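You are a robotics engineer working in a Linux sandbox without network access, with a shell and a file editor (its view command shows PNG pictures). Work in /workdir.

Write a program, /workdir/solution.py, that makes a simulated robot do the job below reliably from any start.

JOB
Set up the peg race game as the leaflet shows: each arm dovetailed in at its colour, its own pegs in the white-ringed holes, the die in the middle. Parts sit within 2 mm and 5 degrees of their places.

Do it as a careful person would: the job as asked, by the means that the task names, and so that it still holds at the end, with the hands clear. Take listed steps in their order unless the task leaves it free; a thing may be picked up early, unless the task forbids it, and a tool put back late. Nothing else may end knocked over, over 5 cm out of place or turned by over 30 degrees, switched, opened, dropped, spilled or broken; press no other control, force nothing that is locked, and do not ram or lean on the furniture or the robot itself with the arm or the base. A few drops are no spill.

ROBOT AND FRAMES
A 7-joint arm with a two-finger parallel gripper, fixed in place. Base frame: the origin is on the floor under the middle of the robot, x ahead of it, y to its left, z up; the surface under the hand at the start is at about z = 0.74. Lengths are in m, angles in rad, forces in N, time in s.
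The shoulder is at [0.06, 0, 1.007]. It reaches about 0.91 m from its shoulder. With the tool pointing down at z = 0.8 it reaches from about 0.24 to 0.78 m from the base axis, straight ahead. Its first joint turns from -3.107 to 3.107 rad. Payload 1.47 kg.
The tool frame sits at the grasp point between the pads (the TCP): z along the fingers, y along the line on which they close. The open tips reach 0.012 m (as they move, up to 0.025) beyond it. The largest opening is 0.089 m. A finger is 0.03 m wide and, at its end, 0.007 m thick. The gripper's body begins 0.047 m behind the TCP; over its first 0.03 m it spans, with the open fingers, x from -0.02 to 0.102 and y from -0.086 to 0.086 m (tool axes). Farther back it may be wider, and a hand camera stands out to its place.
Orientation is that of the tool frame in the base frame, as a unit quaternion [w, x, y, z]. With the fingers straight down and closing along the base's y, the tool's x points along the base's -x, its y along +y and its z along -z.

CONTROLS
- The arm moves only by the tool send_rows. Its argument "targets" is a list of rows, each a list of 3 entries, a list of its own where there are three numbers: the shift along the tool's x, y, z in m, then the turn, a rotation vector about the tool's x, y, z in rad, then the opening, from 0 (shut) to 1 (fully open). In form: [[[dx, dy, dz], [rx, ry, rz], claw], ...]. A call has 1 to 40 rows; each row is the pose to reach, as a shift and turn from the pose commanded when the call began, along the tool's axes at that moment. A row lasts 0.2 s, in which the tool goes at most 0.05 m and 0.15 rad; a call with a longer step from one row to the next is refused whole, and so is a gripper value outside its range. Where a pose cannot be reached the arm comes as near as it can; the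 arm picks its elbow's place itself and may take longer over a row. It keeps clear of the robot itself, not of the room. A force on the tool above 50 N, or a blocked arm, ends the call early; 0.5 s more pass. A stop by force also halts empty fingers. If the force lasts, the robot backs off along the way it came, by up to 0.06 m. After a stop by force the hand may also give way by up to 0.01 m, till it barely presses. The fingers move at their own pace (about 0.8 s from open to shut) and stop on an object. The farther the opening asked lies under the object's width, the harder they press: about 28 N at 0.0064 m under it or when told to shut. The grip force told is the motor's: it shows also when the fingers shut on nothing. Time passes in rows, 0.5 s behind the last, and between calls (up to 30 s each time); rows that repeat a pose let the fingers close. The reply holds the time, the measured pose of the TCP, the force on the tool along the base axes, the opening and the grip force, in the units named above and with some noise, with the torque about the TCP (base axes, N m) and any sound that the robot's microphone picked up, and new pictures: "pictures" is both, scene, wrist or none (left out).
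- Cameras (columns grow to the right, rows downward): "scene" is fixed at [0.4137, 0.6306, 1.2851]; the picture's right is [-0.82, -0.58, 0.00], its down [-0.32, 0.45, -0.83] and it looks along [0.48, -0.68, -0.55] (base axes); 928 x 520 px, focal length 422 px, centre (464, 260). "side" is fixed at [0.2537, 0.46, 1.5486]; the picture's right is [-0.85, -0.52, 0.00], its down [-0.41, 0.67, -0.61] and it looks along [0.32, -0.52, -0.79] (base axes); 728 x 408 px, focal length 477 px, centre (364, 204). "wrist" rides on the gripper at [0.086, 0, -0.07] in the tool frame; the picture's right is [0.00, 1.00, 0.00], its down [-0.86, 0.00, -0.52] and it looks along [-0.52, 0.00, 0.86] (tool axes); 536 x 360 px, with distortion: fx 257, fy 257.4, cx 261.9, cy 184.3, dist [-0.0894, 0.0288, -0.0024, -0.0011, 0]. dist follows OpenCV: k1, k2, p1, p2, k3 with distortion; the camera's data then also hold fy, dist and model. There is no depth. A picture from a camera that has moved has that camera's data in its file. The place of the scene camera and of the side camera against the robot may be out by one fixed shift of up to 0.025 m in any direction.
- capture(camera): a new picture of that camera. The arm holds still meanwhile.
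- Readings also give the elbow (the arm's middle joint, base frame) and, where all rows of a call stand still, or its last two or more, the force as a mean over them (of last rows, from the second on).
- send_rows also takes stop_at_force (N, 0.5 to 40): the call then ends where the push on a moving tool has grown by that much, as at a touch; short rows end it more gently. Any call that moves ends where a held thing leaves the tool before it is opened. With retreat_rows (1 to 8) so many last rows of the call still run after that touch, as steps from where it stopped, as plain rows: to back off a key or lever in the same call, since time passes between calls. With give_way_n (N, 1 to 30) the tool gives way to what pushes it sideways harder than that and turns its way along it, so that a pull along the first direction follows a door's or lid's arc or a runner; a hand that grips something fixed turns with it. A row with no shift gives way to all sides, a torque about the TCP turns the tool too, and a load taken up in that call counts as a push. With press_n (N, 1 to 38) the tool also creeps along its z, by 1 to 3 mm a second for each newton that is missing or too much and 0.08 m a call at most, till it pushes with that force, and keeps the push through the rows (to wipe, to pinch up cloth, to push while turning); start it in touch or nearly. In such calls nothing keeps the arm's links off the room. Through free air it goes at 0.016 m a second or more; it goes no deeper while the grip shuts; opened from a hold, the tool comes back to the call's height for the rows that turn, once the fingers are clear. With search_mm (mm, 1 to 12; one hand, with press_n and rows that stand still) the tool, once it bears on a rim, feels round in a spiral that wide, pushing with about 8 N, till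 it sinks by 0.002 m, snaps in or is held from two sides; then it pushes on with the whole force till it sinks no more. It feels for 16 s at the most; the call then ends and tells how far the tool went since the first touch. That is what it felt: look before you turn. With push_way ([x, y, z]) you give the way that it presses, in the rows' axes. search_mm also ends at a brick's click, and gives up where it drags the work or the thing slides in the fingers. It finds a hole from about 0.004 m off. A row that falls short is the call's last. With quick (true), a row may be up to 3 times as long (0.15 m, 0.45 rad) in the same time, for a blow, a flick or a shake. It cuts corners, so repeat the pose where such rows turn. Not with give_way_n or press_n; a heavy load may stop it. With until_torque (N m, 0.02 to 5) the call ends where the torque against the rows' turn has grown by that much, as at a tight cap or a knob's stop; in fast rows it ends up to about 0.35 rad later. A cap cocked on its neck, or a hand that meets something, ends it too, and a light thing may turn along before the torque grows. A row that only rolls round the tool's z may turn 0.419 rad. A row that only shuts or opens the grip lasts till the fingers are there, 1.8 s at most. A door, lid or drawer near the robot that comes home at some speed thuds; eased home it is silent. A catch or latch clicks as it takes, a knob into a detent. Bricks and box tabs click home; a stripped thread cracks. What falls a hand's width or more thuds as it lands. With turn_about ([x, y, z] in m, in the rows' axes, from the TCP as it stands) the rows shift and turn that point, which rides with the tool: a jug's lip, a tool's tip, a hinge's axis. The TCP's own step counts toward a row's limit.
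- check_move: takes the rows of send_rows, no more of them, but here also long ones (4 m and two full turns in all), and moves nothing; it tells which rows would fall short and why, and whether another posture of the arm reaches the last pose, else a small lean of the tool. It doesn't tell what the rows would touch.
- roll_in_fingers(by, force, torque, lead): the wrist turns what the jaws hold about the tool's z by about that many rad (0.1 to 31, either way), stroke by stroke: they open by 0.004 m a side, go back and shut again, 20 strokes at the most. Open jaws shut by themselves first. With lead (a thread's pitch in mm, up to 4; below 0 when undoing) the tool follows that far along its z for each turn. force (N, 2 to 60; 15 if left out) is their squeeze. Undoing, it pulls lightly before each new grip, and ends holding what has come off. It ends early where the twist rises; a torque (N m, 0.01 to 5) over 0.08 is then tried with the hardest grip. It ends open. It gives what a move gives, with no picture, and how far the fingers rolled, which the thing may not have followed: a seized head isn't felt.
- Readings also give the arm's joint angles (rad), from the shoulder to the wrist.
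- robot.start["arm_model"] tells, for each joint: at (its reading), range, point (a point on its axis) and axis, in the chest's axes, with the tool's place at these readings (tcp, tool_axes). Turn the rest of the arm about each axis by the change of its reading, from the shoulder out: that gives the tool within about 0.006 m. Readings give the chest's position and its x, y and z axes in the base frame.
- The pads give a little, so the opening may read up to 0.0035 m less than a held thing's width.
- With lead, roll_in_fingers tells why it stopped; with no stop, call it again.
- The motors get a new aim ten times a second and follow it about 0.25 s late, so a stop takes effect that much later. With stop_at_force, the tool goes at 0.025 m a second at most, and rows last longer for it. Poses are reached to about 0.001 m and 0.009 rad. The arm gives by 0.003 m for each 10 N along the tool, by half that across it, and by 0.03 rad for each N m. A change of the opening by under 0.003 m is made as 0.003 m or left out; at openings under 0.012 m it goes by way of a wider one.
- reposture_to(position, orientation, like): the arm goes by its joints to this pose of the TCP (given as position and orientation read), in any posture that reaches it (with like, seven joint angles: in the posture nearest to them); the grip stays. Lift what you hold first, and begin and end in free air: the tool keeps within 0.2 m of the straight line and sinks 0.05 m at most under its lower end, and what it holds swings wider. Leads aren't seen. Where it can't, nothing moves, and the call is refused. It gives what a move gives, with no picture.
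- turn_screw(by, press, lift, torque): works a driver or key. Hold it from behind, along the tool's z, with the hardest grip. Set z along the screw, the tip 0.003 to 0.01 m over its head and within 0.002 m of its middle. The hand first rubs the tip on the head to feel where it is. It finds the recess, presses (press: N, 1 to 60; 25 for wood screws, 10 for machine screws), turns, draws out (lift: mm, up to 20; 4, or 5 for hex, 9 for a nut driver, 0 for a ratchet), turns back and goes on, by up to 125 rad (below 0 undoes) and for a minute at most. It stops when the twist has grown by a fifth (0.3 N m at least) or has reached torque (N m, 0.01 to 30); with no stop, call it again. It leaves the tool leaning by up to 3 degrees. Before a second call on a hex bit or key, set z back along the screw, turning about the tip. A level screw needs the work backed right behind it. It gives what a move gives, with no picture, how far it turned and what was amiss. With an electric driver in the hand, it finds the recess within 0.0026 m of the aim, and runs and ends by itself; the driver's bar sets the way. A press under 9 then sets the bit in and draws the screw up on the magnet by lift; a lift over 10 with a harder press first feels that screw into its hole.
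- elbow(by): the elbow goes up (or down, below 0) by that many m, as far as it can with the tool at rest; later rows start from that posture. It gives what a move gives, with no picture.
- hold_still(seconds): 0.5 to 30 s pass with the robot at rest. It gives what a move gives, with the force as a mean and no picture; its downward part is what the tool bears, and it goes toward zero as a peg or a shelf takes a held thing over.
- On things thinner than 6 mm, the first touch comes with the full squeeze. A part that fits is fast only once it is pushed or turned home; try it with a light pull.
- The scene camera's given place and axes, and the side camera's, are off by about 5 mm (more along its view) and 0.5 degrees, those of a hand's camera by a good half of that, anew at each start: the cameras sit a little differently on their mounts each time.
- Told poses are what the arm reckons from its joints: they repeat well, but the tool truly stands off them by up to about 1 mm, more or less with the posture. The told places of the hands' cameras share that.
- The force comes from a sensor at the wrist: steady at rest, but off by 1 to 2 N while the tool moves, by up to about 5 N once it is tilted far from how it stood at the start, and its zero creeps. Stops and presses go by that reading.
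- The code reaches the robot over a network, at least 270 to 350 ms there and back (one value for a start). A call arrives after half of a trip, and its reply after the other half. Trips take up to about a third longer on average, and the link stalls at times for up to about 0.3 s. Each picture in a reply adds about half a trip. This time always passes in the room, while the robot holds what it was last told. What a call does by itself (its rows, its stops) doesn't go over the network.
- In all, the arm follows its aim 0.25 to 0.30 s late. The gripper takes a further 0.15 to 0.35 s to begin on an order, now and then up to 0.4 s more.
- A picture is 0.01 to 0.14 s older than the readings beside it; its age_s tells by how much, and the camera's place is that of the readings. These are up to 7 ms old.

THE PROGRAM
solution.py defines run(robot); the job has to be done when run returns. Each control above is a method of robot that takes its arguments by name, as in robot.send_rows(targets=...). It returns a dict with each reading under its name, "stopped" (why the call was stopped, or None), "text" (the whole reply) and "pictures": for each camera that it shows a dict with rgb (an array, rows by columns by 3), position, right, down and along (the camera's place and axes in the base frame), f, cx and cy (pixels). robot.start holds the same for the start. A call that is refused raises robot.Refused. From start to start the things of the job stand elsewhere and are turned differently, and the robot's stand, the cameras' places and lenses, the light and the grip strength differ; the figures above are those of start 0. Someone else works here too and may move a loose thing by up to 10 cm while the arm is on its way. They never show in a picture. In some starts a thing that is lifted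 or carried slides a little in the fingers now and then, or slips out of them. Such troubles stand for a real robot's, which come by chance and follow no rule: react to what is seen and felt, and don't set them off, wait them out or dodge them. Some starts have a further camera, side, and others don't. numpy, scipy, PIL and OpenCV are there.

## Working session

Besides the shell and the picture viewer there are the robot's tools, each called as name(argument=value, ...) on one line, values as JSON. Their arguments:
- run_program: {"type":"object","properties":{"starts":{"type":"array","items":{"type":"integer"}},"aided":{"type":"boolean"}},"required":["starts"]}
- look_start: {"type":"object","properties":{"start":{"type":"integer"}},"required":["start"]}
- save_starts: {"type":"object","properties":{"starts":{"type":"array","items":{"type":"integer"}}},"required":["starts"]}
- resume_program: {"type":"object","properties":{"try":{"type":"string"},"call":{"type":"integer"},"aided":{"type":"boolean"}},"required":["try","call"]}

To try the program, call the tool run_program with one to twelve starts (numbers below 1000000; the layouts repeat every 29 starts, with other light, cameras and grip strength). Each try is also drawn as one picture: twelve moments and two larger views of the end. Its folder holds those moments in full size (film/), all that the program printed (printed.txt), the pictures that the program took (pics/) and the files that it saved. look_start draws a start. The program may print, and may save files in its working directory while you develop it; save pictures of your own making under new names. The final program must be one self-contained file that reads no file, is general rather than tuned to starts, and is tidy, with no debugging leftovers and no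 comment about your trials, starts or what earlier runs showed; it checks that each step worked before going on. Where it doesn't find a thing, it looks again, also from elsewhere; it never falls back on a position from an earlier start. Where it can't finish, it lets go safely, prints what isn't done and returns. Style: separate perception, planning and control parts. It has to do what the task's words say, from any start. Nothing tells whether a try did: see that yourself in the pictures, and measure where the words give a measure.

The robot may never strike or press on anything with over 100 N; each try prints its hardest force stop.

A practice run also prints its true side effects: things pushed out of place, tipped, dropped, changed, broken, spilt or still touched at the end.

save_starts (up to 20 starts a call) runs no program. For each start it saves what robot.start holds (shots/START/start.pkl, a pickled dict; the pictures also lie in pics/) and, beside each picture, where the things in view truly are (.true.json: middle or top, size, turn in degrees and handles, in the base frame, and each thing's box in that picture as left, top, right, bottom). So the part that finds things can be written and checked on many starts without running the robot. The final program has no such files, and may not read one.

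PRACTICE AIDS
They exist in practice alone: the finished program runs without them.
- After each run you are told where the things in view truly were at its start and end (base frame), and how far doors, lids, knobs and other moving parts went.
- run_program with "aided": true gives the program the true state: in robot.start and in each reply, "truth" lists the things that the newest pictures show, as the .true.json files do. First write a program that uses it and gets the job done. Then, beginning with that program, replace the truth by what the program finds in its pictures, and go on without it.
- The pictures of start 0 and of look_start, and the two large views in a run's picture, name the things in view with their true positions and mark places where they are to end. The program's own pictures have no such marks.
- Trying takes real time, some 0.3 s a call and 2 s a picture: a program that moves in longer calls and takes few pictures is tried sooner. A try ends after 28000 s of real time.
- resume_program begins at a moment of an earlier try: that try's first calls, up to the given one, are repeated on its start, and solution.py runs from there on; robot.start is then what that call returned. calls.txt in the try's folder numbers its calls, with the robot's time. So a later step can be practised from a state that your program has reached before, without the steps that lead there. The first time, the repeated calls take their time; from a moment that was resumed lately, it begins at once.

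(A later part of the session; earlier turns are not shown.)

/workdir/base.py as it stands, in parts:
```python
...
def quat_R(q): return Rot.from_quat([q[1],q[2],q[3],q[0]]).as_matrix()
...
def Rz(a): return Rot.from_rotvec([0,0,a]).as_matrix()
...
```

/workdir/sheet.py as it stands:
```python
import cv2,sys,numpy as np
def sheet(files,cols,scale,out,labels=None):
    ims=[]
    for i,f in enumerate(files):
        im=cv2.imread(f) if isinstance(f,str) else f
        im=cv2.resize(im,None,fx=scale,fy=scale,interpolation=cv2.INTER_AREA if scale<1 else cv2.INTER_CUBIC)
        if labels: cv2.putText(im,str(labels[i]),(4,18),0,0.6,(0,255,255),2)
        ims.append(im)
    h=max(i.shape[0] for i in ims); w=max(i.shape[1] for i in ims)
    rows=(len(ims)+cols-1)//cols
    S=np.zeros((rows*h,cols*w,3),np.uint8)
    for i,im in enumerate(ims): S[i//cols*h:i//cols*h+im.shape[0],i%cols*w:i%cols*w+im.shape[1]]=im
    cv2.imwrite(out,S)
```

```bash
cd /workdir; ls -R runs/004_start0; cat runs/004_start0/calls.txt; cut -c1-420 runs/004_start0/printed.txt; python3 -c "
from sheet import *
import glob
f=sorted(glob.glob('runs/004_start0/pics/*wrist.png'))
print(f)
sheet(f[:6],3,1.25,'v/a.png',list(range(6)))
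sheet(f[6:12],3,1.25,'v/b.png',list(range(6,12)))
sheet(f[12:],3,1.25,'v/c.png',list(range(12,20)))
"
```

```text
runs/004_start0:
calls.txt
film
film.png
log.pkl
pics
printed.txt
solution.py

runs/004_start0/film:
00_0s.png
01_7s.png
02_7s.png
03_13s.png
04_19s.png
05_25s.png
06_25s.png
07_31s.png
08_36s.png
09_42s.png
10_42s.png
11_45s.png

runs/004_start0/pics:
000_scene.json
000_scene.png
000_side.json
000_side.png
000_wrist.json
000_wrist.png
001_wrist.json
001_wrist.png
002_wrist.json
002_wrist.png
003_wrist.json
003_wrist.png
005_wrist.json
005_wrist.png
006_wrist.json
006_wrist.png
007_wrist.json
007_wrist.png
009_wrist.json
009_wrist.png
010_wrist.json
010_wrist.png
011_wrist.json
011_wrist.png
013_wrist.json
013_wrist.png
014_wrist.json
014_wrist.png
016_wrist.json
016_wrist.png
017_wrist.json
017_wrist.png
019_wrist.json
019_wrist.png
020_wrist.json
020_wrist.png
022_wrist.json
022_wrist.png
023_wrist.json
023_wrist.png
025_wrist.json
025_wrist.png
1 2.1 s send_rows
2 4.3 s send_rows
3 6.5 s send_rows
4 8.7 s send_rows
5 11.1 s send_rows
6 13.2 s send_rows
7 15.3 s send_rows
8 16.9 s send_rows
9 18.8 s send_rows
10 22.5 s send_rows
11 24.7 s send_rows
12 28.3 s send_rows
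13 30.8 s send_rows
14 33.0 s send_rows
15 36.0 s send_rows
16 38.8 s send_rows
17 41.6 s send_rows
18 44.2 s send_rows
[('game hub', [0.527, -0.041, 0.749]), ('game arm', [0.415, 0.087, 0.749]), ('game arm', [0.525, -0.364, 0.749]), ('game arm', [0.528, -0.178, 0.749]), ('game arm', [0.433, 0.221, 0.749]), ('game peg', [0.543, 0.271, 0.759]), ('game peg', [0.626, 0.319, 0.759]), ('game peg', [0.65, 0.116, 0.764]), ('game peg', [0.774, 0.203, 0.759]), ('game peg', [0.657, -0.212, 0.759]), ('game peg', [0.631, -0.107, 0.759]), ('game p
t: 2.1 | position: [0.4998, -0.0994, 0.9994] | orientation: [-0.001, 0.0, 1.0, 0.0] | contact_force: [0.0, 0.0, 0.0] | moment: [0.0, -0.01, 0.01] | opening: 0.0887 | finger_force: 0.1 | joint angles: [-0.489, -0.084, 0.257, 2.037, 0.023, 1.187, 2.901] | elbow: [0.089, 0.0, 1.3029] | joints allow a turn about the tool's z of: [0.175, -5.934] | chest position: [-0.0, -0.0, 1.0068] | chest axes: [[1.0, 0.0001, 0.0], [-0
   cmd [ 0.5 -0.1  1. ]
t: 4.3 | position: [0.58, -0.0497, 0.9804] | orientation: [0.293, -0.001, 0.956, 0.001] | contact_force: [-0.5, 0.2, -0.8] | moment: [-0.03, -0.12, -0.02] | opening: 0.0887 | finger_force: 0.1 | joint angles: [-0.377, -0.147, 0.286, 2.407, 0.311, 0.295, 2.787] | elbow: [0.0721, 0.0111, 1.3041] | joints allow a turn about the tool's z of: [0.349, -6.283] | chest position: [-0.0, -0.0, 1.0068] | chest axes: [[1.0, 0.0,
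   cmd [ 0.58 -0.05  0.98]
t: 6.5 | position: [0.66, -0.1508, 0.9299] | orientation: [0.294, 0.0, 0.956, 0.001] | contact_force: [-0.5, 0.1, -0.6] | moment: [-0.01, -0.11, 0.0] | opening: 0.0887 | finger_force: 0.1 | joint angles: [-0.447, 0.25, 0.208, 2.084, 0.394, 0.253, 2.525] | elbow: [0.1751, -0.043, 1.2779] | joints allow a turn about the tool's z of: [0.698, -6.283] | chest position: [-0.0, -0.0, 1.0068] | chest axes: [[1.0, 0.0, 0.0], 
   cmd [ 0.66 -0.15  0.93]
t: 8.7 | position: [0.6597, -0.0005, 0.9301] | orientation: [0.294, 0.0, 0.956, 0.001] | contact_force: [-0.6, -0.5, -0.1] | moment: [0.06, -0.08, 0.06] | opening: 0.0887 | finger_force: 0.0 | joint angles: [0.096, 0.185, -0.091, 2.192, 0.077, 0.168, 3.081] | elbow: [0.165, 0.0051, 1.285] | joints allow a turn about the tool's z of: [0.698, -6.283] | chest position: [-0.0, -0.0, 1.0068] | chest axes: [[1.0, 0.0, 0.0]
   cmd [0.66 0.   0.93]
t: 11.1 | position: [0.6598, -0.15, 0.8603] | orientation: [0.247, 0.0, 0.969, 0.0] | contact_force: [-0.5, 0.1, -0.4] | moment: [-0.01, -0.09, -0.01] | opening: 0.0887 | finger_force: 0.0 | joint angles: [-0.208, 0.391, -0.028, 2.04, 0.501, 0.251, 2.454] | elbow: [0.2159, -0.034, 1.258] | joints allow a turn about the tool's z of: [0.873, -6.283] | chest position: [-0.0, -0.0, 1.0068] | chest axes: [[1.0, 0.0, 0.0],
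   cmd [ 0.66 -0.15  0.86]
t: 13.2 | position: [0.6602, -0.0004, 0.8601] | orientation: [0.247, 0.0, 0.969, -0.001] | contact_force: [-0.3, 0.0, -0.6] | moment: [0.0, -0.09, 0.01] | opening: 0.0887 | finger_force: 0.0 | joint angles: [0.257, 0.349, -0.234, 2.145, 0.318, 0.164, 2.899] | elbow: [0.2071, 0.0259, 1.2652] | joints allow a turn about the tool's z of: [0.698, -6.283] | chest position: [-0.0, -0.0, 1.0068] | chest axes: [[1.0, 0.0, 0.
   cmd [0.66 0.   0.86]
t: 15.3 | position: [0.5268, -0.0411, 0.8406] | orientation: [0.001, 0.0, 1.0, 0.001] | contact_force: [0.1, 0.2, 0.2] | moment: [-0.03, 0.01, 0.0] | opening: 0.0887 | finger_force: 0.1 | joint angles: [0.302, 0.19, -0.396, 2.22, 0.112, 0.749, 2.971] | elbow: [0.164, 0.0109, 1.2861] | joints allow a turn about the tool's z of: [0.698, -6.109] | chest position: [-0.0, -0.0, 1.0068] | chest axes: [[1.0, 0.0, 0.0], [0.0
   cmd [ 0.527 -0.041  0.84 ]
t: 16.9 | position: [0.5399, -0.0411, 0.7997] | orientation: [0.0, 0.0, 1.0, 0.001] | contact_force: [0.1, 0.0, 0.1] | moment: [-0.01, 0.01, 0.0] | opening: 0.0887 | finger_force: 0.2 | joint angles: [0.278, 0.319, -0.367, 2.187, 0.188, 0.663, 2.92] | elbow: [0.1989, 0.0199, 1.27] | joints allow a turn about the tool's z of: [0.698, -6.283] | chest position: [-0.0, -0.0, 1.0068] | chest axes: [[1.0, 0.0, 0.0], [0.0, 
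   cmd [ 0.54  -0.041  0.8  ]
t: 18.8 | position: [0.5604, -0.0408, 0.8301] | orientation: [-0.247, 0.0, 0.969, 0.001] | contact_force: [-0.1, 0.1, 0.5] | moment: [-0.01, -0.05, 0.01] | opening: 0.0887 | finger_force: 0.0 | joint angles: [0.192, 0.7, -0.349, 1.471, 0.159, 1.506, 2.953] | elbow: [0.286, 0.026, 1.199] | joints allow a turn about the tool's z of: [0.524, -6.283] | chest position: [-0.0, -0.0, 1.0068] | chest axes: [[1.0, 0.0, 0.0], 
   cmd [ 0.56  -0.041  0.83 ]
t: 22.5 | position: [0.5267, -0.0412, 0.8201] | orientation: [0.0, -0.707, 0.707, 0.0] | contact_force: [-0.1, -0.1, 0.1] | moment: [0.01, -0.01, 0.0] | opening: 0.0887 | finger_force: 0.1 | joint angles: [0.059, 0.222, -0.148, 2.234, 0.051, 0.691, 1.445] | elbow: [0.1752, -0.0011, 1.281] | joints allow a turn about the tool's z of: [1.745, -4.712] | chest position: [-0.0, -0.0, 1.0068] | chest axes: [[1.0, 0.0, 0.0]
   cmd [ 0.527 -0.041  0.82 ]
t: 24.7 | position: [0.4148, 0.087, 0.8204] | orientation: [-0.001, -0.707, 0.707, -0.001] | contact_force: [-0.1, 0.0, 0.0] | moment: [0.0, -0.02, 0.0] | opening: 0.0887 | finger_force: 0.1 | joint angles: [0.244, -0.079, -0.005, 2.609, -0.003, 0.611, 1.813] | elbow: [0.0889, 0.0069, 1.3029] | joints allow a turn about the tool's z of: [1.222, -4.887] | chest position: [-0.0, -0.0, 1.0068] | chest axes: [[1.0, 0.0, 
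   cmd [0.415 0.087 0.82 ]
t: 28.3 | position: [0.4397, 0.0875, 0.8106] | orientation: [-0.25, 0.0, 0.968, 0.002] | contact_force: [-0.1, -0.1, 0.2] | moment: [0.0, -0.04, -0.01] | opening: 0.0887 | finger_force: 0.1 | joint angles: [0.815, 0.452, -0.691, 2.033, 0.347, 1.295, 3.058] | elbow: [0.1968, 0.0971, 1.2529] | joints allow a turn about the tool's z of: [0.524, -6.283] | chest position: [-0.0, -0.0, 1.0068] | chest axes: [[1.0, 0.0, 0.0
   cmd [0.44  0.087 0.81 ]
t: 30.8 | position: [0.5293, 0.2716, 0.8005] | orientation: [0.0, 0.001, 1.0, 0.001] | contact_force: [0.0, 0.0, 0.0] | moment: [-0.01, 0.0, 0.0] | opening: 0.0887 | finger_force: 0.1 | joint angles: [1.492, 0.908, -1.169, 1.868, 0.97, 1.077, 3.063] | elbow: [0.1271, 0.2391, 1.1712] | joints allow a turn about the tool's z of: [0.0, -6.283] | chest position: [-0.0, -0.0, 1.0068] | chest axes: [[1.0, 0.0001, 0.0], [-0
   cmd [0.53  0.271 0.8  ]
t: 33.0 | position: [0.5095, 0.2706, 0.7903] | orientation: [0.297, -0.001, 0.955, -0.001] | contact_force: [-0.4, 0.3, -0.9] | moment: [-0.03, -0.11, -0.02] | opening: 0.0887 | finger_force: 0.1 | joint angles: [1.864, 0.93, -1.091, 2.255, 1.508, 0.251, 2.808] | elbow: [0.032, 0.252, 1.1629] | joints allow a turn about the tool's z of: [0.175, -6.283] | chest position: [-0.0, -0.0, 1.0068] | chest axes: [[1.0, 0.0, 
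   cmd [0.51  0.271 0.79 ]
t: 36.0 | position: [0.4498, 0.1999, 0.8504] | orientation: [0.001, -0.002, 1.0, 0.0] | contact_force: [0.2, 0.0, -0.1] | mean force: [-0.1, -0.11, 0.05] | moment: [0.0, 0.02, -0.01] | opening: 0.0529 | finger_force: 0.0 | joint angles: [1.894, 0.682, -1.515, 2.267, 0.833, 1.016, 3.011] | elbow: [0.051, 0.1941, 1.2329] | joints allow a turn about the tool's z of: [0.175, -6.283] | chest position: [-0.0, -0.0, 1.0068]
   cmd [0.45 0.2  0.85]
t: 38.8 | position: [0.4498, 0.1998, 0.8503] | orientation: [0.001, -0.002, 1.0, 0.0] | contact_force: [0.2, 0.1, -0.1] | mean force: [0.18, 0.02, -0.07] | moment: [-0.01, 0.02, -0.01] | opening: 0.0269 | finger_force: 0.1 | joint angles: [1.894, 0.682, -1.515, 2.267, 0.833, 1.016, 3.011] | elbow: [0.051, 0.1941, 1.2329] | joints allow a turn about the tool's z of: [0.175, -6.283] | chest position: [-0.0, -0.0, 1.006
   cmd [0.45 0.2  0.85]
t: 41.6 | position: [0.4498, 0.1998, 0.8503] | orientation: [0.001, -0.002, 1.0, 0.0] | contact_force: [0.2, 0.1, 0.0] | mean force: [0.19, 0.04, -0.11] | moment: [-0.01, 0.02, -0.01] | opening: 0.0128 | finger_force: 0.1 | joint angles: [1.894, 0.682, -1.515, 2.267, 0.833, 1.016, 3.011] | elbow: [0.051, 0.1941, 1.2329] | joints allow a turn about the tool's z of: [0.175, -6.283] | chest position: [-0.0, -0.0, 1.0068
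   cmd [0.45 0.2  0.85]
t: 44.2 | position: [0.4498, 0.1998, 0.8503] | orientation: [0.001, -0.002, 1.0, 0.0] | contact_force: [0.1, -0.1, 0.0] | mean force: [0.19, 0.04, -0.09] | moment: [0.01, 0.0, -0.01] | opening: 0.0 | finger_force: 22.9 | joint angles: [1.894, 0.682, -1.515, 2.267, 0.833, 1.016, 3.011] | elbow: [0.051, 0.1941, 1.2329] | joints allow a turn about the tool's z of: [0.175, -6.283] | chest position: [-0.0, -0.0, 1.0068] |
   cmd [0.45 0.2  0.85]
['runs/004_start0/pics/000_wrist.png', 'runs/004_start0/pics/001_wrist.png', 'runs/004_start0/pics/002_wrist.png', 'runs/004_start0/pics/003_wrist.png', 'runs/004_start0/pics/005_wrist.png', 'runs/004_start0/pics/006_wrist.png', 'runs/004_start0/pics/007_wrist.png', 'runs/004_start0/pics/009_wrist.png', 'runs/004_start0/pics/010_wrist.png', 'runs/004_start0/pics/011_wrist.png', 'runs/004_start0/pics/013_wrist.png', 'runs/004_start0/pics/014_wrist.png', 'runs/004_start0/pics/016_wrist.png', 'runs/004_start0/pics/017_wrist.png', 'runs/004_start0/pics/019_wrist.png', 'runs/004_start0/pics/020_wrist.png', 'runs/004_start0/pics/022_wrist.png', 'runs/004_start0/pics/023_wrist.png', 'runs/004_start0/pics/025_wrist.png']
```

View /workdir/v/a.png

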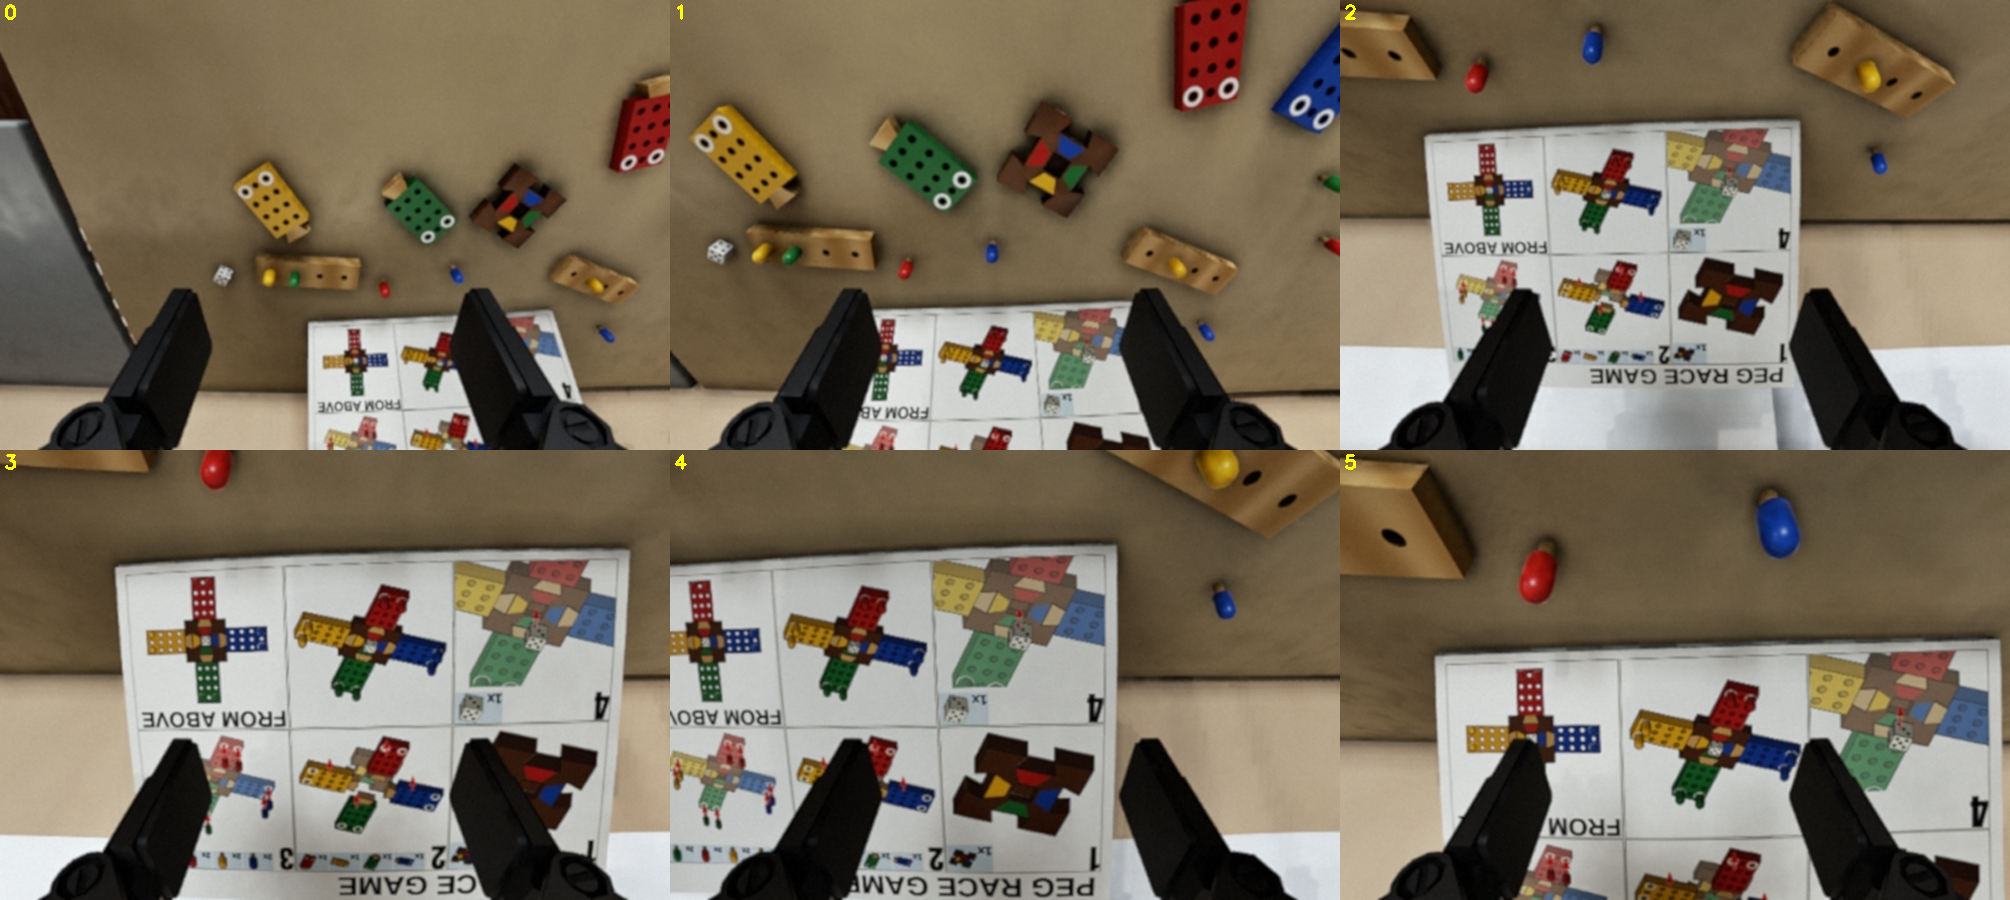

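View /workdir/v/b.png

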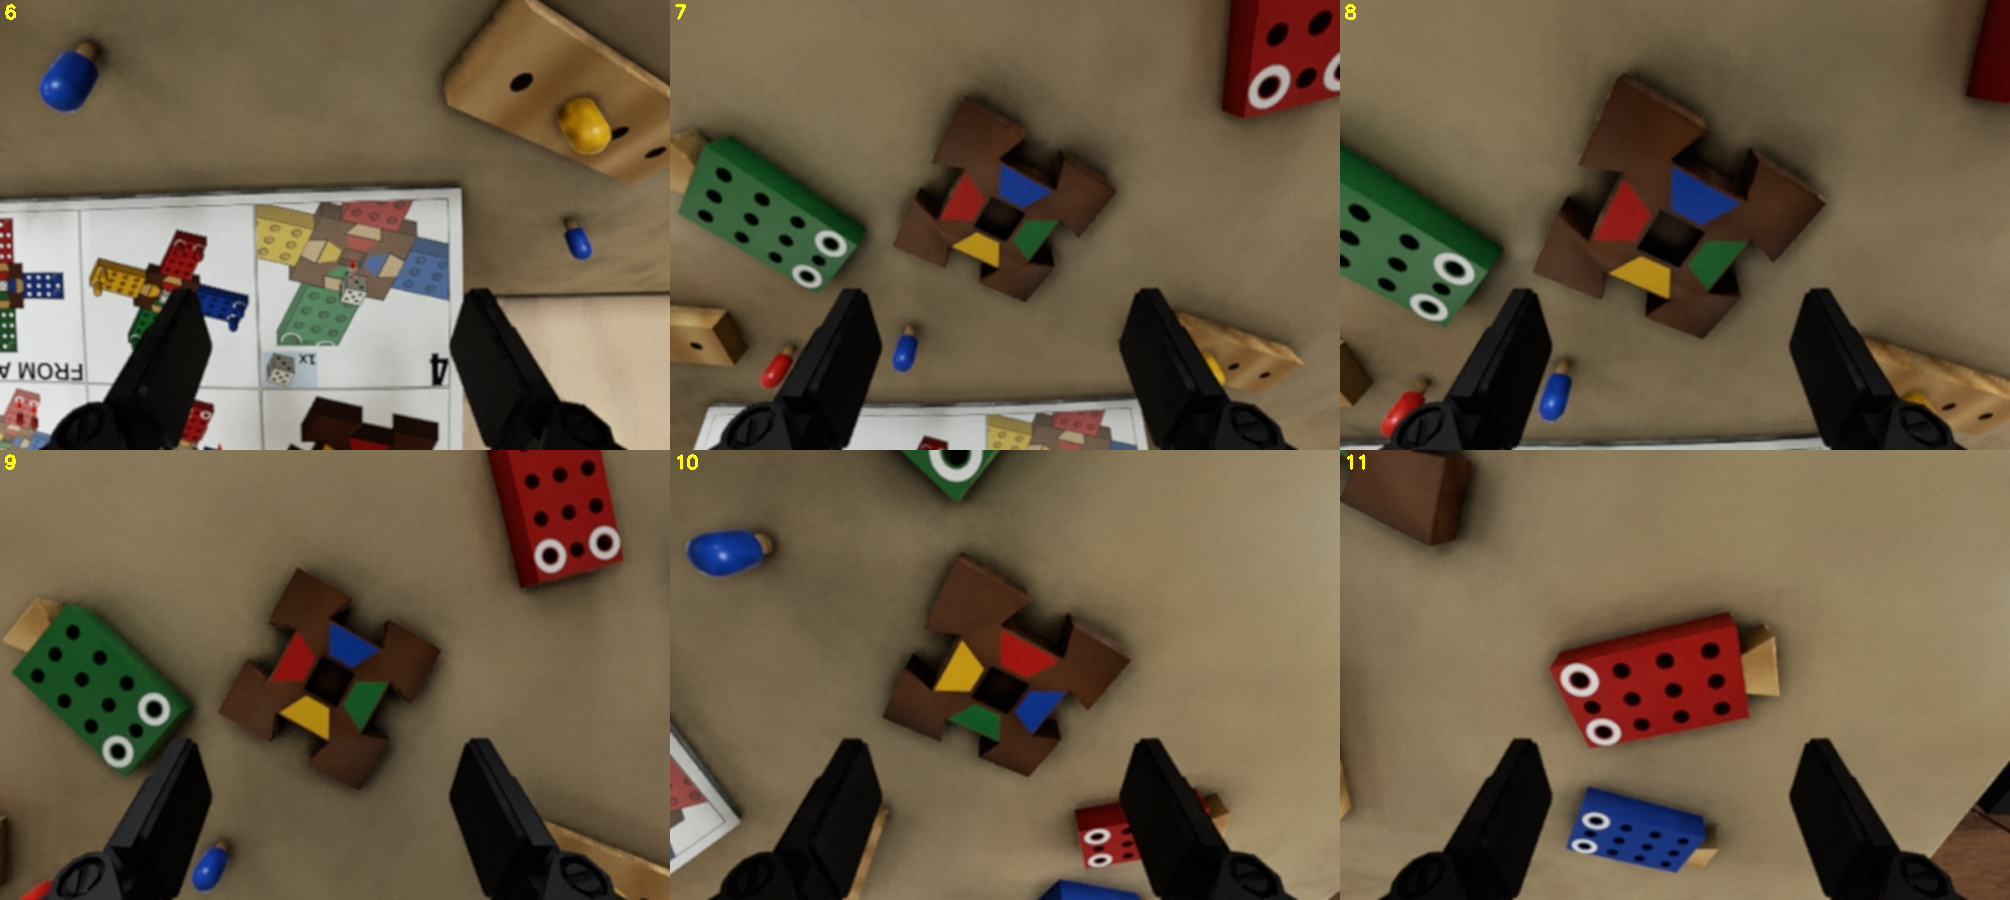

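View /workdir/v/c.png

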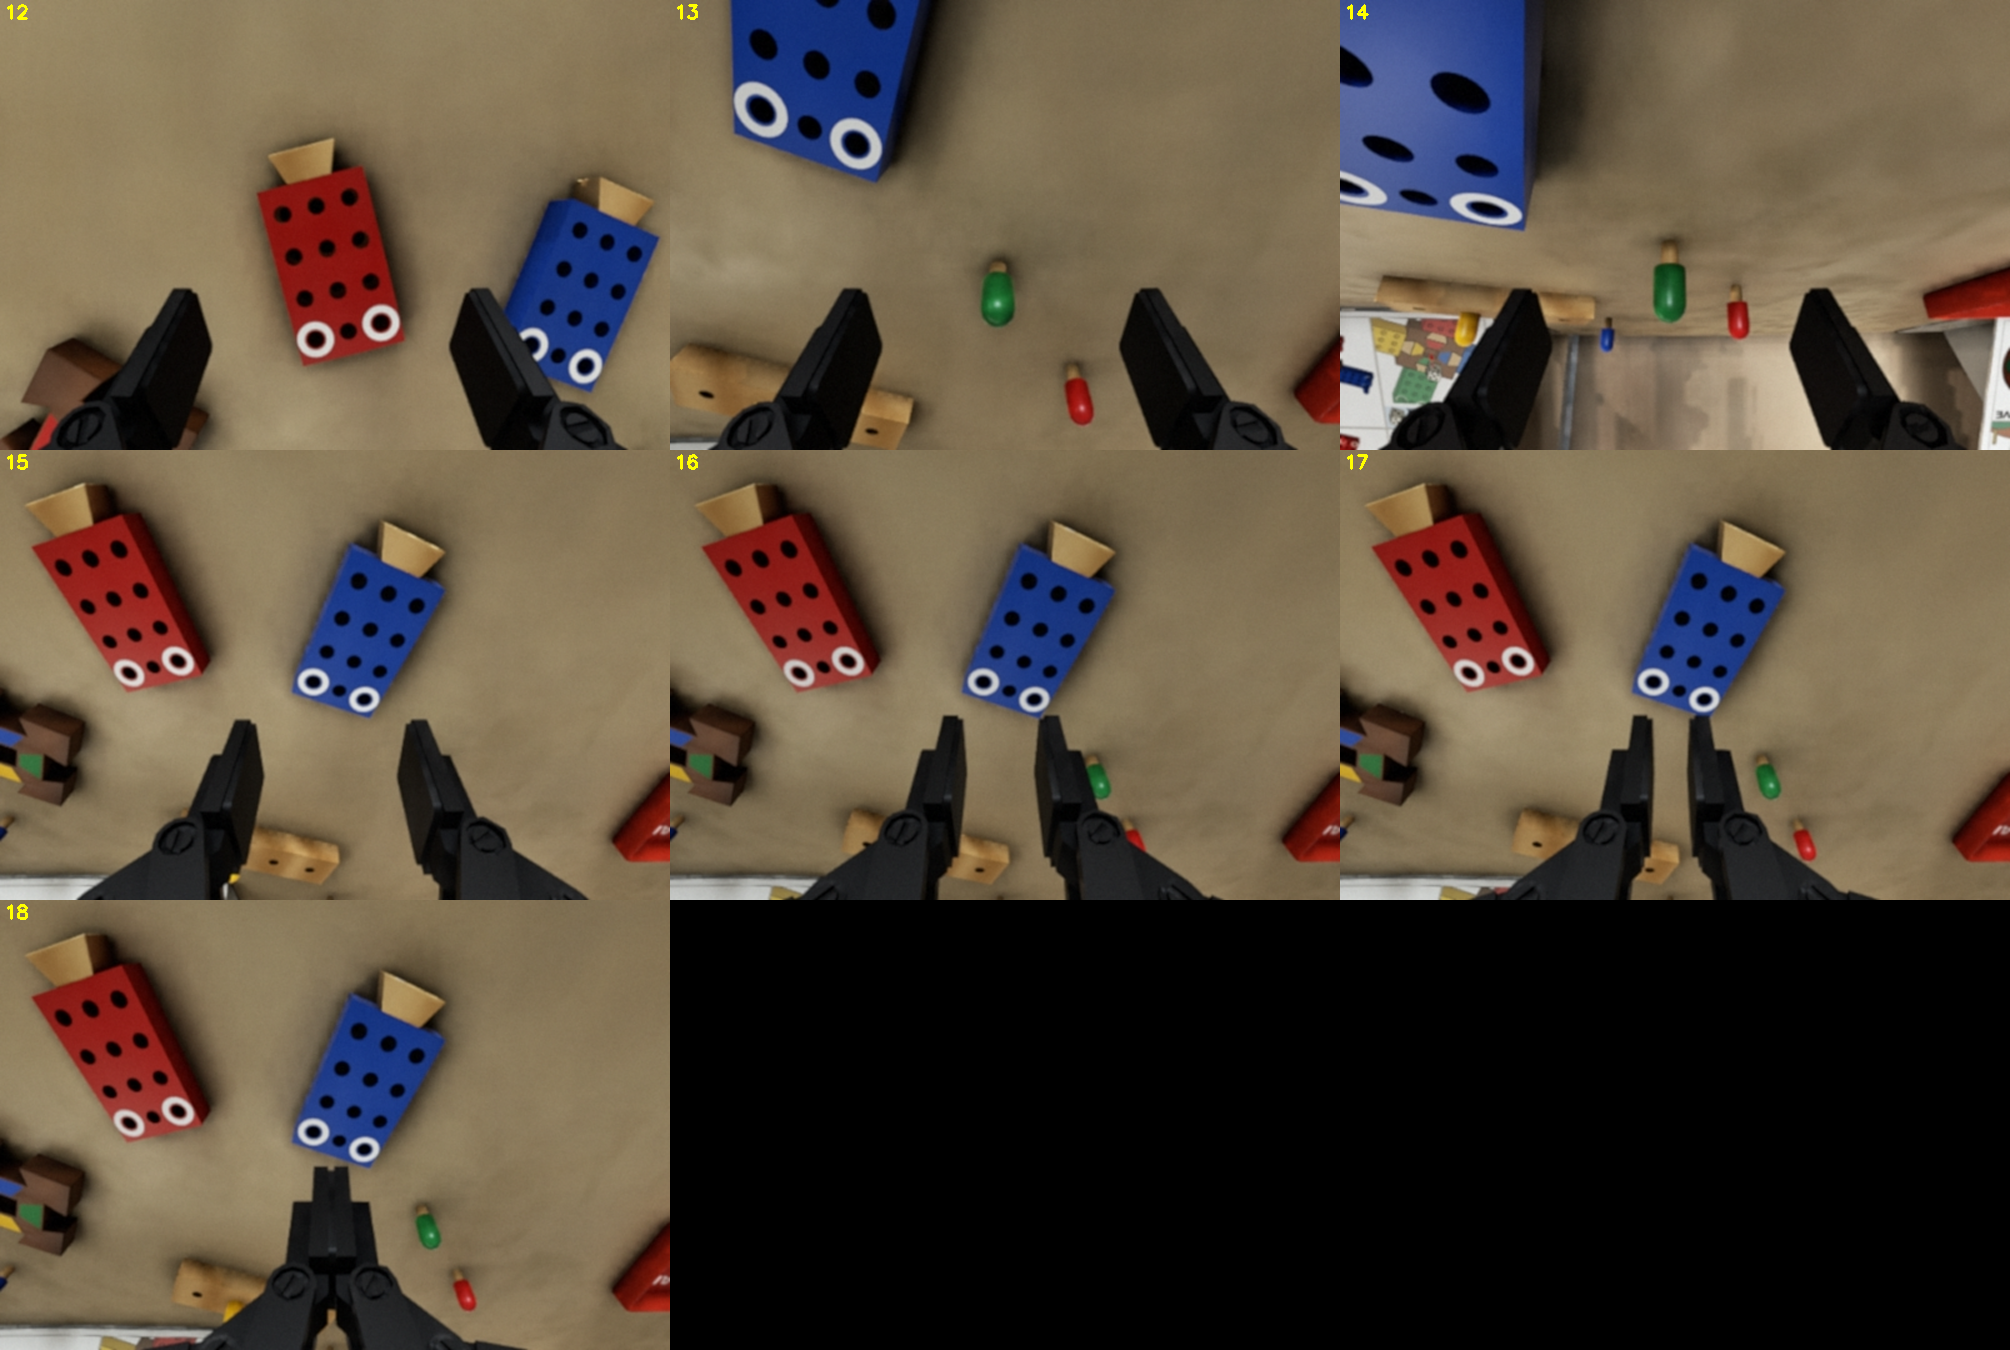

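```bash
cd /workdir; python3 -c "
import cv2,numpy as np
a=cv2.imread('runs/004_start0/pics/003_wrist.png')[::-1,::-1]
b=cv2.imread('runs/004_start0/pics/005_wrist.png')[::-1,::-1]
cv2.imwrite('v/a.png',np.vstack([cv2.resize(x[:300],None,fx=2.6,fy=2.6,interpolation=cv2.INTER_CUBIC) for x in (a,b)]))
"
```

```text
(no output)
```

View /workdir/v/a.png

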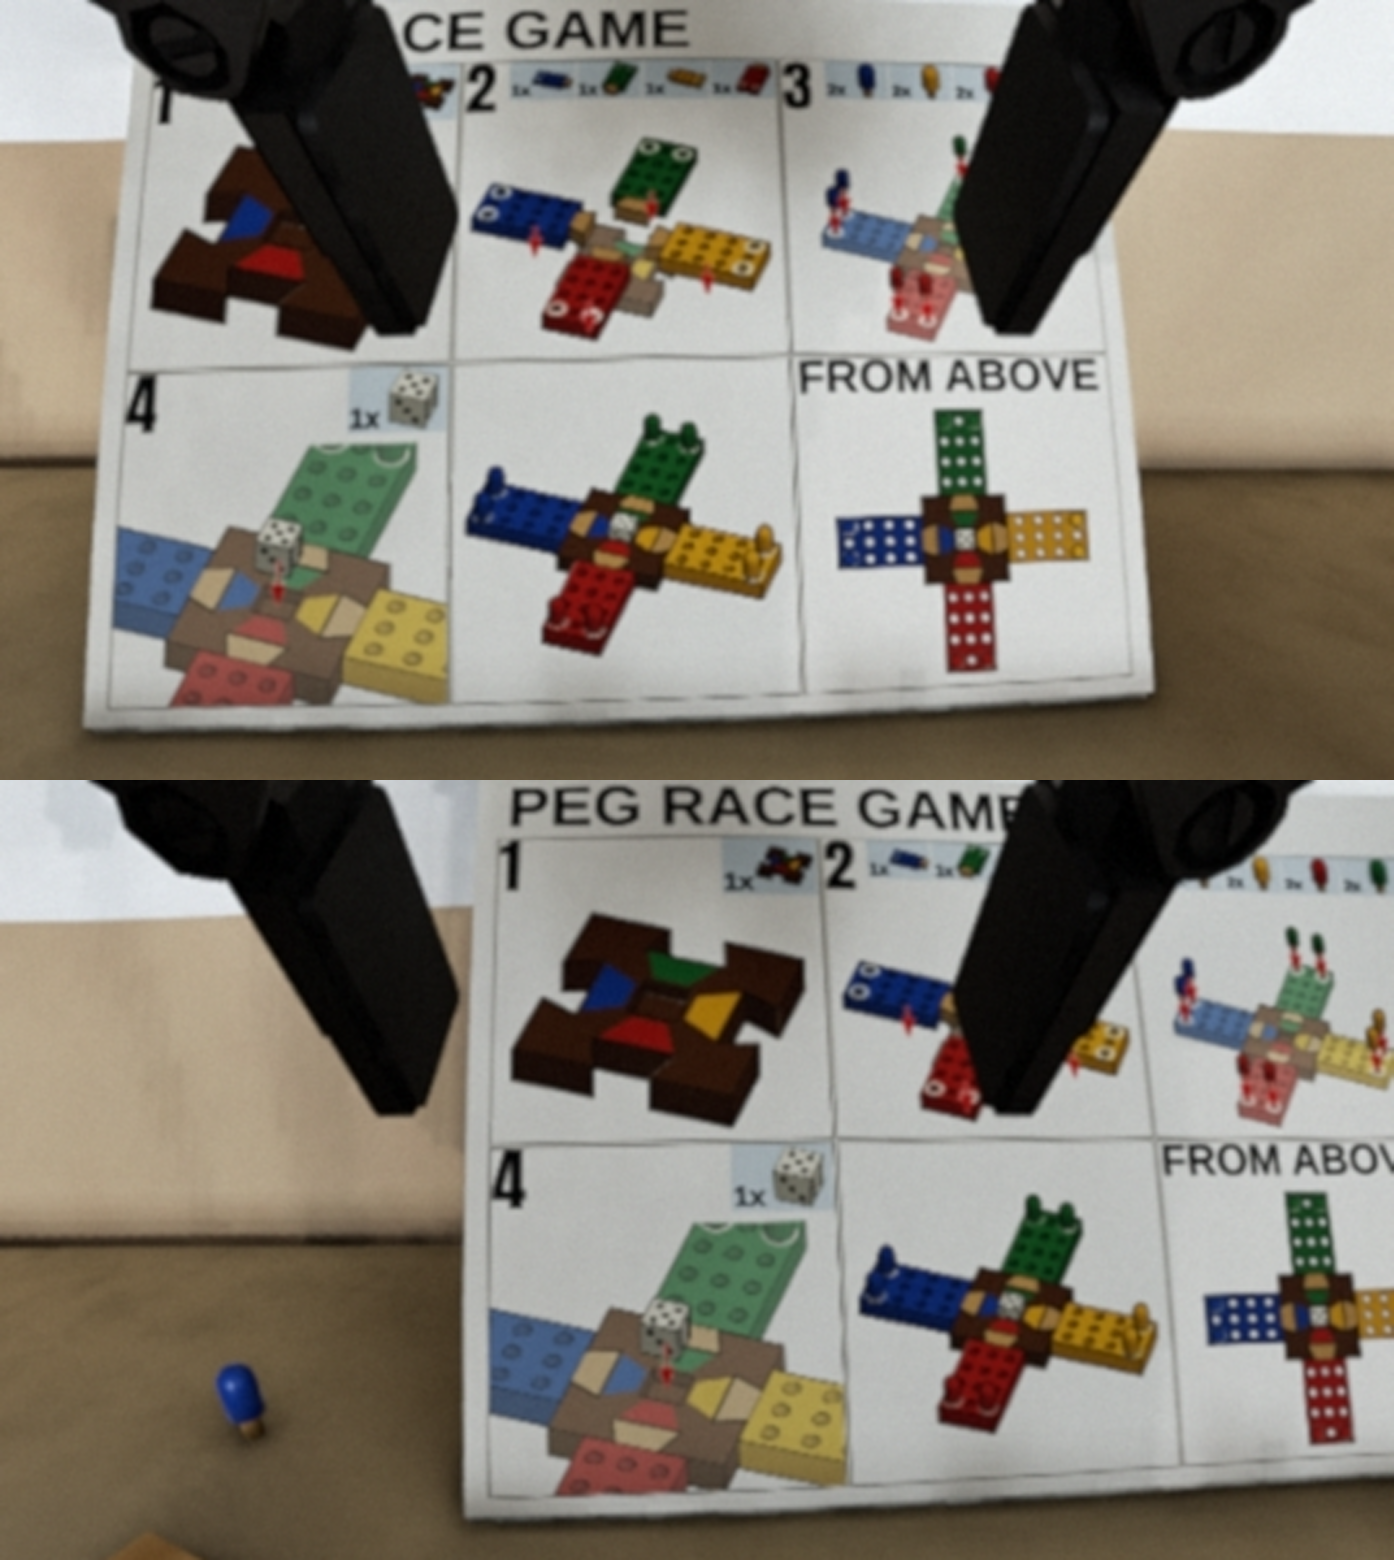

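View /workdir/runs/004_start0/film.png

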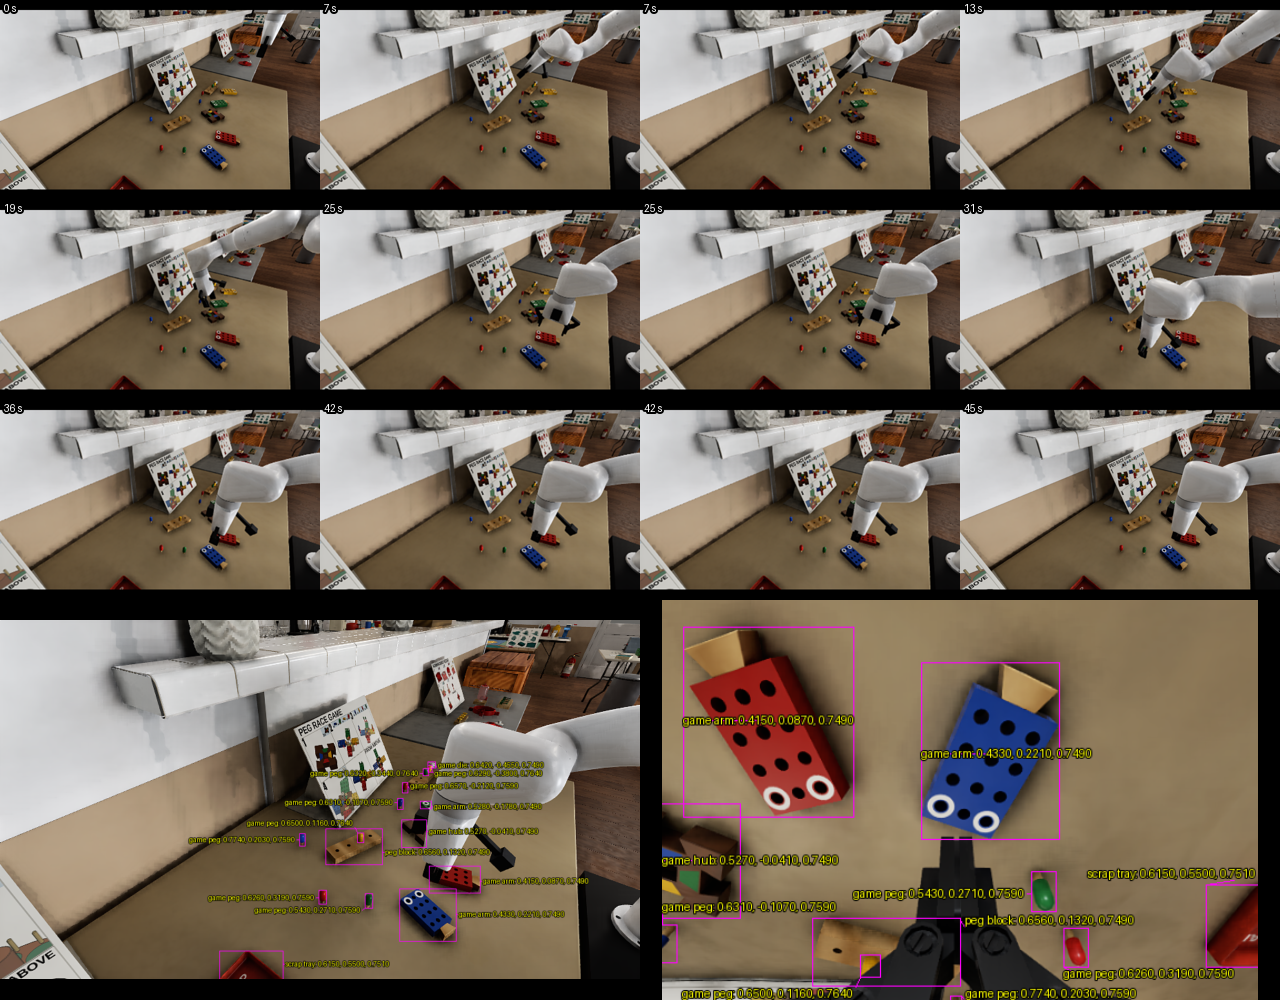

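```bash
cd /workdir; cat > cam.py <<'E'
import numpy as np, cv2, pickle
from scipy.spatial.transform import Rotation as Rot
from scipy.optimize import least_squares
from base import *
class V:
    def __init__(s,r,name='wrist'):
        p=r['pictures'][name]; s.rgb=p['rgb']; s.pic=p
        s.p0=np.array(p['position'],float); R=np.array([p['right'],p['down'],p['along']],float).T
        u,_,vt=np.linalg.svd(R); s.R0=u@vt
        s.K=np.array([[p['f'],0,p['cx']],[0,p.get('fy',p['f']),p['cy']],[0,0,1.]]); s.dist=np.array(p.get('dist',[0]*5),float)
        s.tp=np.array(r['position']); s.tR=quat_R(r['orientation'])
        s.cal(np.zeros(6))
    def cal(s,c):
        s.p=s.p0+s.R0@c[:3]; s.R=s.R0@Rot.from_rotvec(c[3:6]).as_matrix()
    def proj(s,P):
        Q=(np.asarray(P,float)-s.p)@s.R
        x=Q[...,0]/Q[...,2]; y=Q[...,1]/Q[...,2]; r2=x*x+y*y; k1,k2,p1,p2,k3=s.dist
        d=1+r2*(k1+r2*(k2+r2*k3))
        return np.stack([s.K[0,0]*(x*d+2*p1*x*y+p2*(r2+2*x*x))+s.K[0,2],s.K[1,1]*(y*d+p1*(r2+2*y*y)+2*p2*x*y)+s.K[1,2]],-1)
    def ray(s,uv):
        uv=np.asarray(uv,float); n=cv2.undistortPointsIter(uv.reshape(-1,1,2),s.K,s.dist,None,None,(3,30,1e-9)).reshape(-1,2)
        return (np.c_[n,np.ones(len(n))]@s.R.T).reshape(uv.shape[:-1]+(3,))
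    def back(s,uv,z):
        d=s.ray(uv); return s.p+d*((z-s.p[2])/d[...,2])[...,None]
    def rect(s,c,yaw,z,half,res):
        g=np.arange(-half,half+res/2,res); X,Y=np.meshgrid(g,-g)
        P=np.stack([X,Y,0*X],-1)@Rz(yaw).T+[c[0],c[1],z]
        uv=s.proj(P).astype(np.float32)
        return cv2.remap(s.rgb,uv[...,0],uv[...,1],cv2.INTER_CUBIC)
E
cat > m1.py <<'E'
from cam import *
from sheet import sheet
L=pickle.load(open('runs/004_start0/log.pkl','rb'))
vs=[V(r) for r in L]
for v in vs: print((v.tR.T@(v.p0-v.tp)).round(4), Rot.from_matrix(v.tR.T@v.R0).as_rotvec().round(4), v.pic['age_s'])
ims=[vs[i].rect([0.527,-0.041],np.radians(-29),0.758,0.06,0.0002)[...,::-1] for i in (8,9,10)]
ims+=[vs[i].rect([0.415,0.087],np.radians(-76),0.758,0.06,0.0002)[...,::-1] for i in (11,12,15)]
sheet(ims,3,1,'v/a.png')
E
python3 m1.py
```

```text
[ 0.0867  0.0011 -0.0701] [-0.4259 -0.4268  1.5273] 0.123
[ 0.0865  0.0013 -0.0703] [-0.4265 -0.4287  1.5268] 0.108
[ 0.0863  0.001  -0.0701] [-0.4276 -0.4269  1.5274] 0.122
[ 0.0863  0.0015 -0.0706] [-0.4275 -0.4255  1.5263] 0.1
[ 0.0861  0.0012 -0.0704] [-0.4267 -0.4263  1.5266] 0.112
[ 0.0861  0.0012 -0.0703] [-0.4267 -0.4269  1.5271] 0.1
[ 0.0864  0.0011 -0.07  ] [-0.4274 -0.4261  1.5274] 0.105
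[ 0.0867  0.0012 -0.0702] [-0.4264 -0.4267  1.5273] 0.103
[ 0.0866  0.0012 -0.0704] [-0.4265 -0.4267  1.5269] 0.117
[ 0.0868  0.0011 -0.0701] [-0.4257 -0.4287  1.5274] 0.108
[ 0.0852  0.0004 -0.0699] [-0.4241 -0.4253  1.527 ] 0.107
[ 0.0851  0.0002 -0.0703] [-0.425  -0.4269  1.5265] 0.118
[ 0.0867  0.0015 -0.0701] [-0.4266 -0.4298  1.529 ] 0.111
[ 0.0866  0.0014 -0.0705] [-0.4256 -0.4272  1.5273] 0.099
[ 0.0862  0.0015 -0.0704] [-0.4265 -0.4263  1.5294] 0.124
[ 0.0865  0.0016 -0.0704] [-0.4249 -0.4279  1.5281] 0.116
[ 0.0865  0.0016 -0.0704] [-0.425  -0.4278  1.5281] 0.117
[ 0.0865  0.0016 -0.0705] [-0.425  -0.4278  1.5281] 0.122
[ 0.0865  0.0016 -0.0705] [-0.4249 -0.4278  1.5282] 0.101
```

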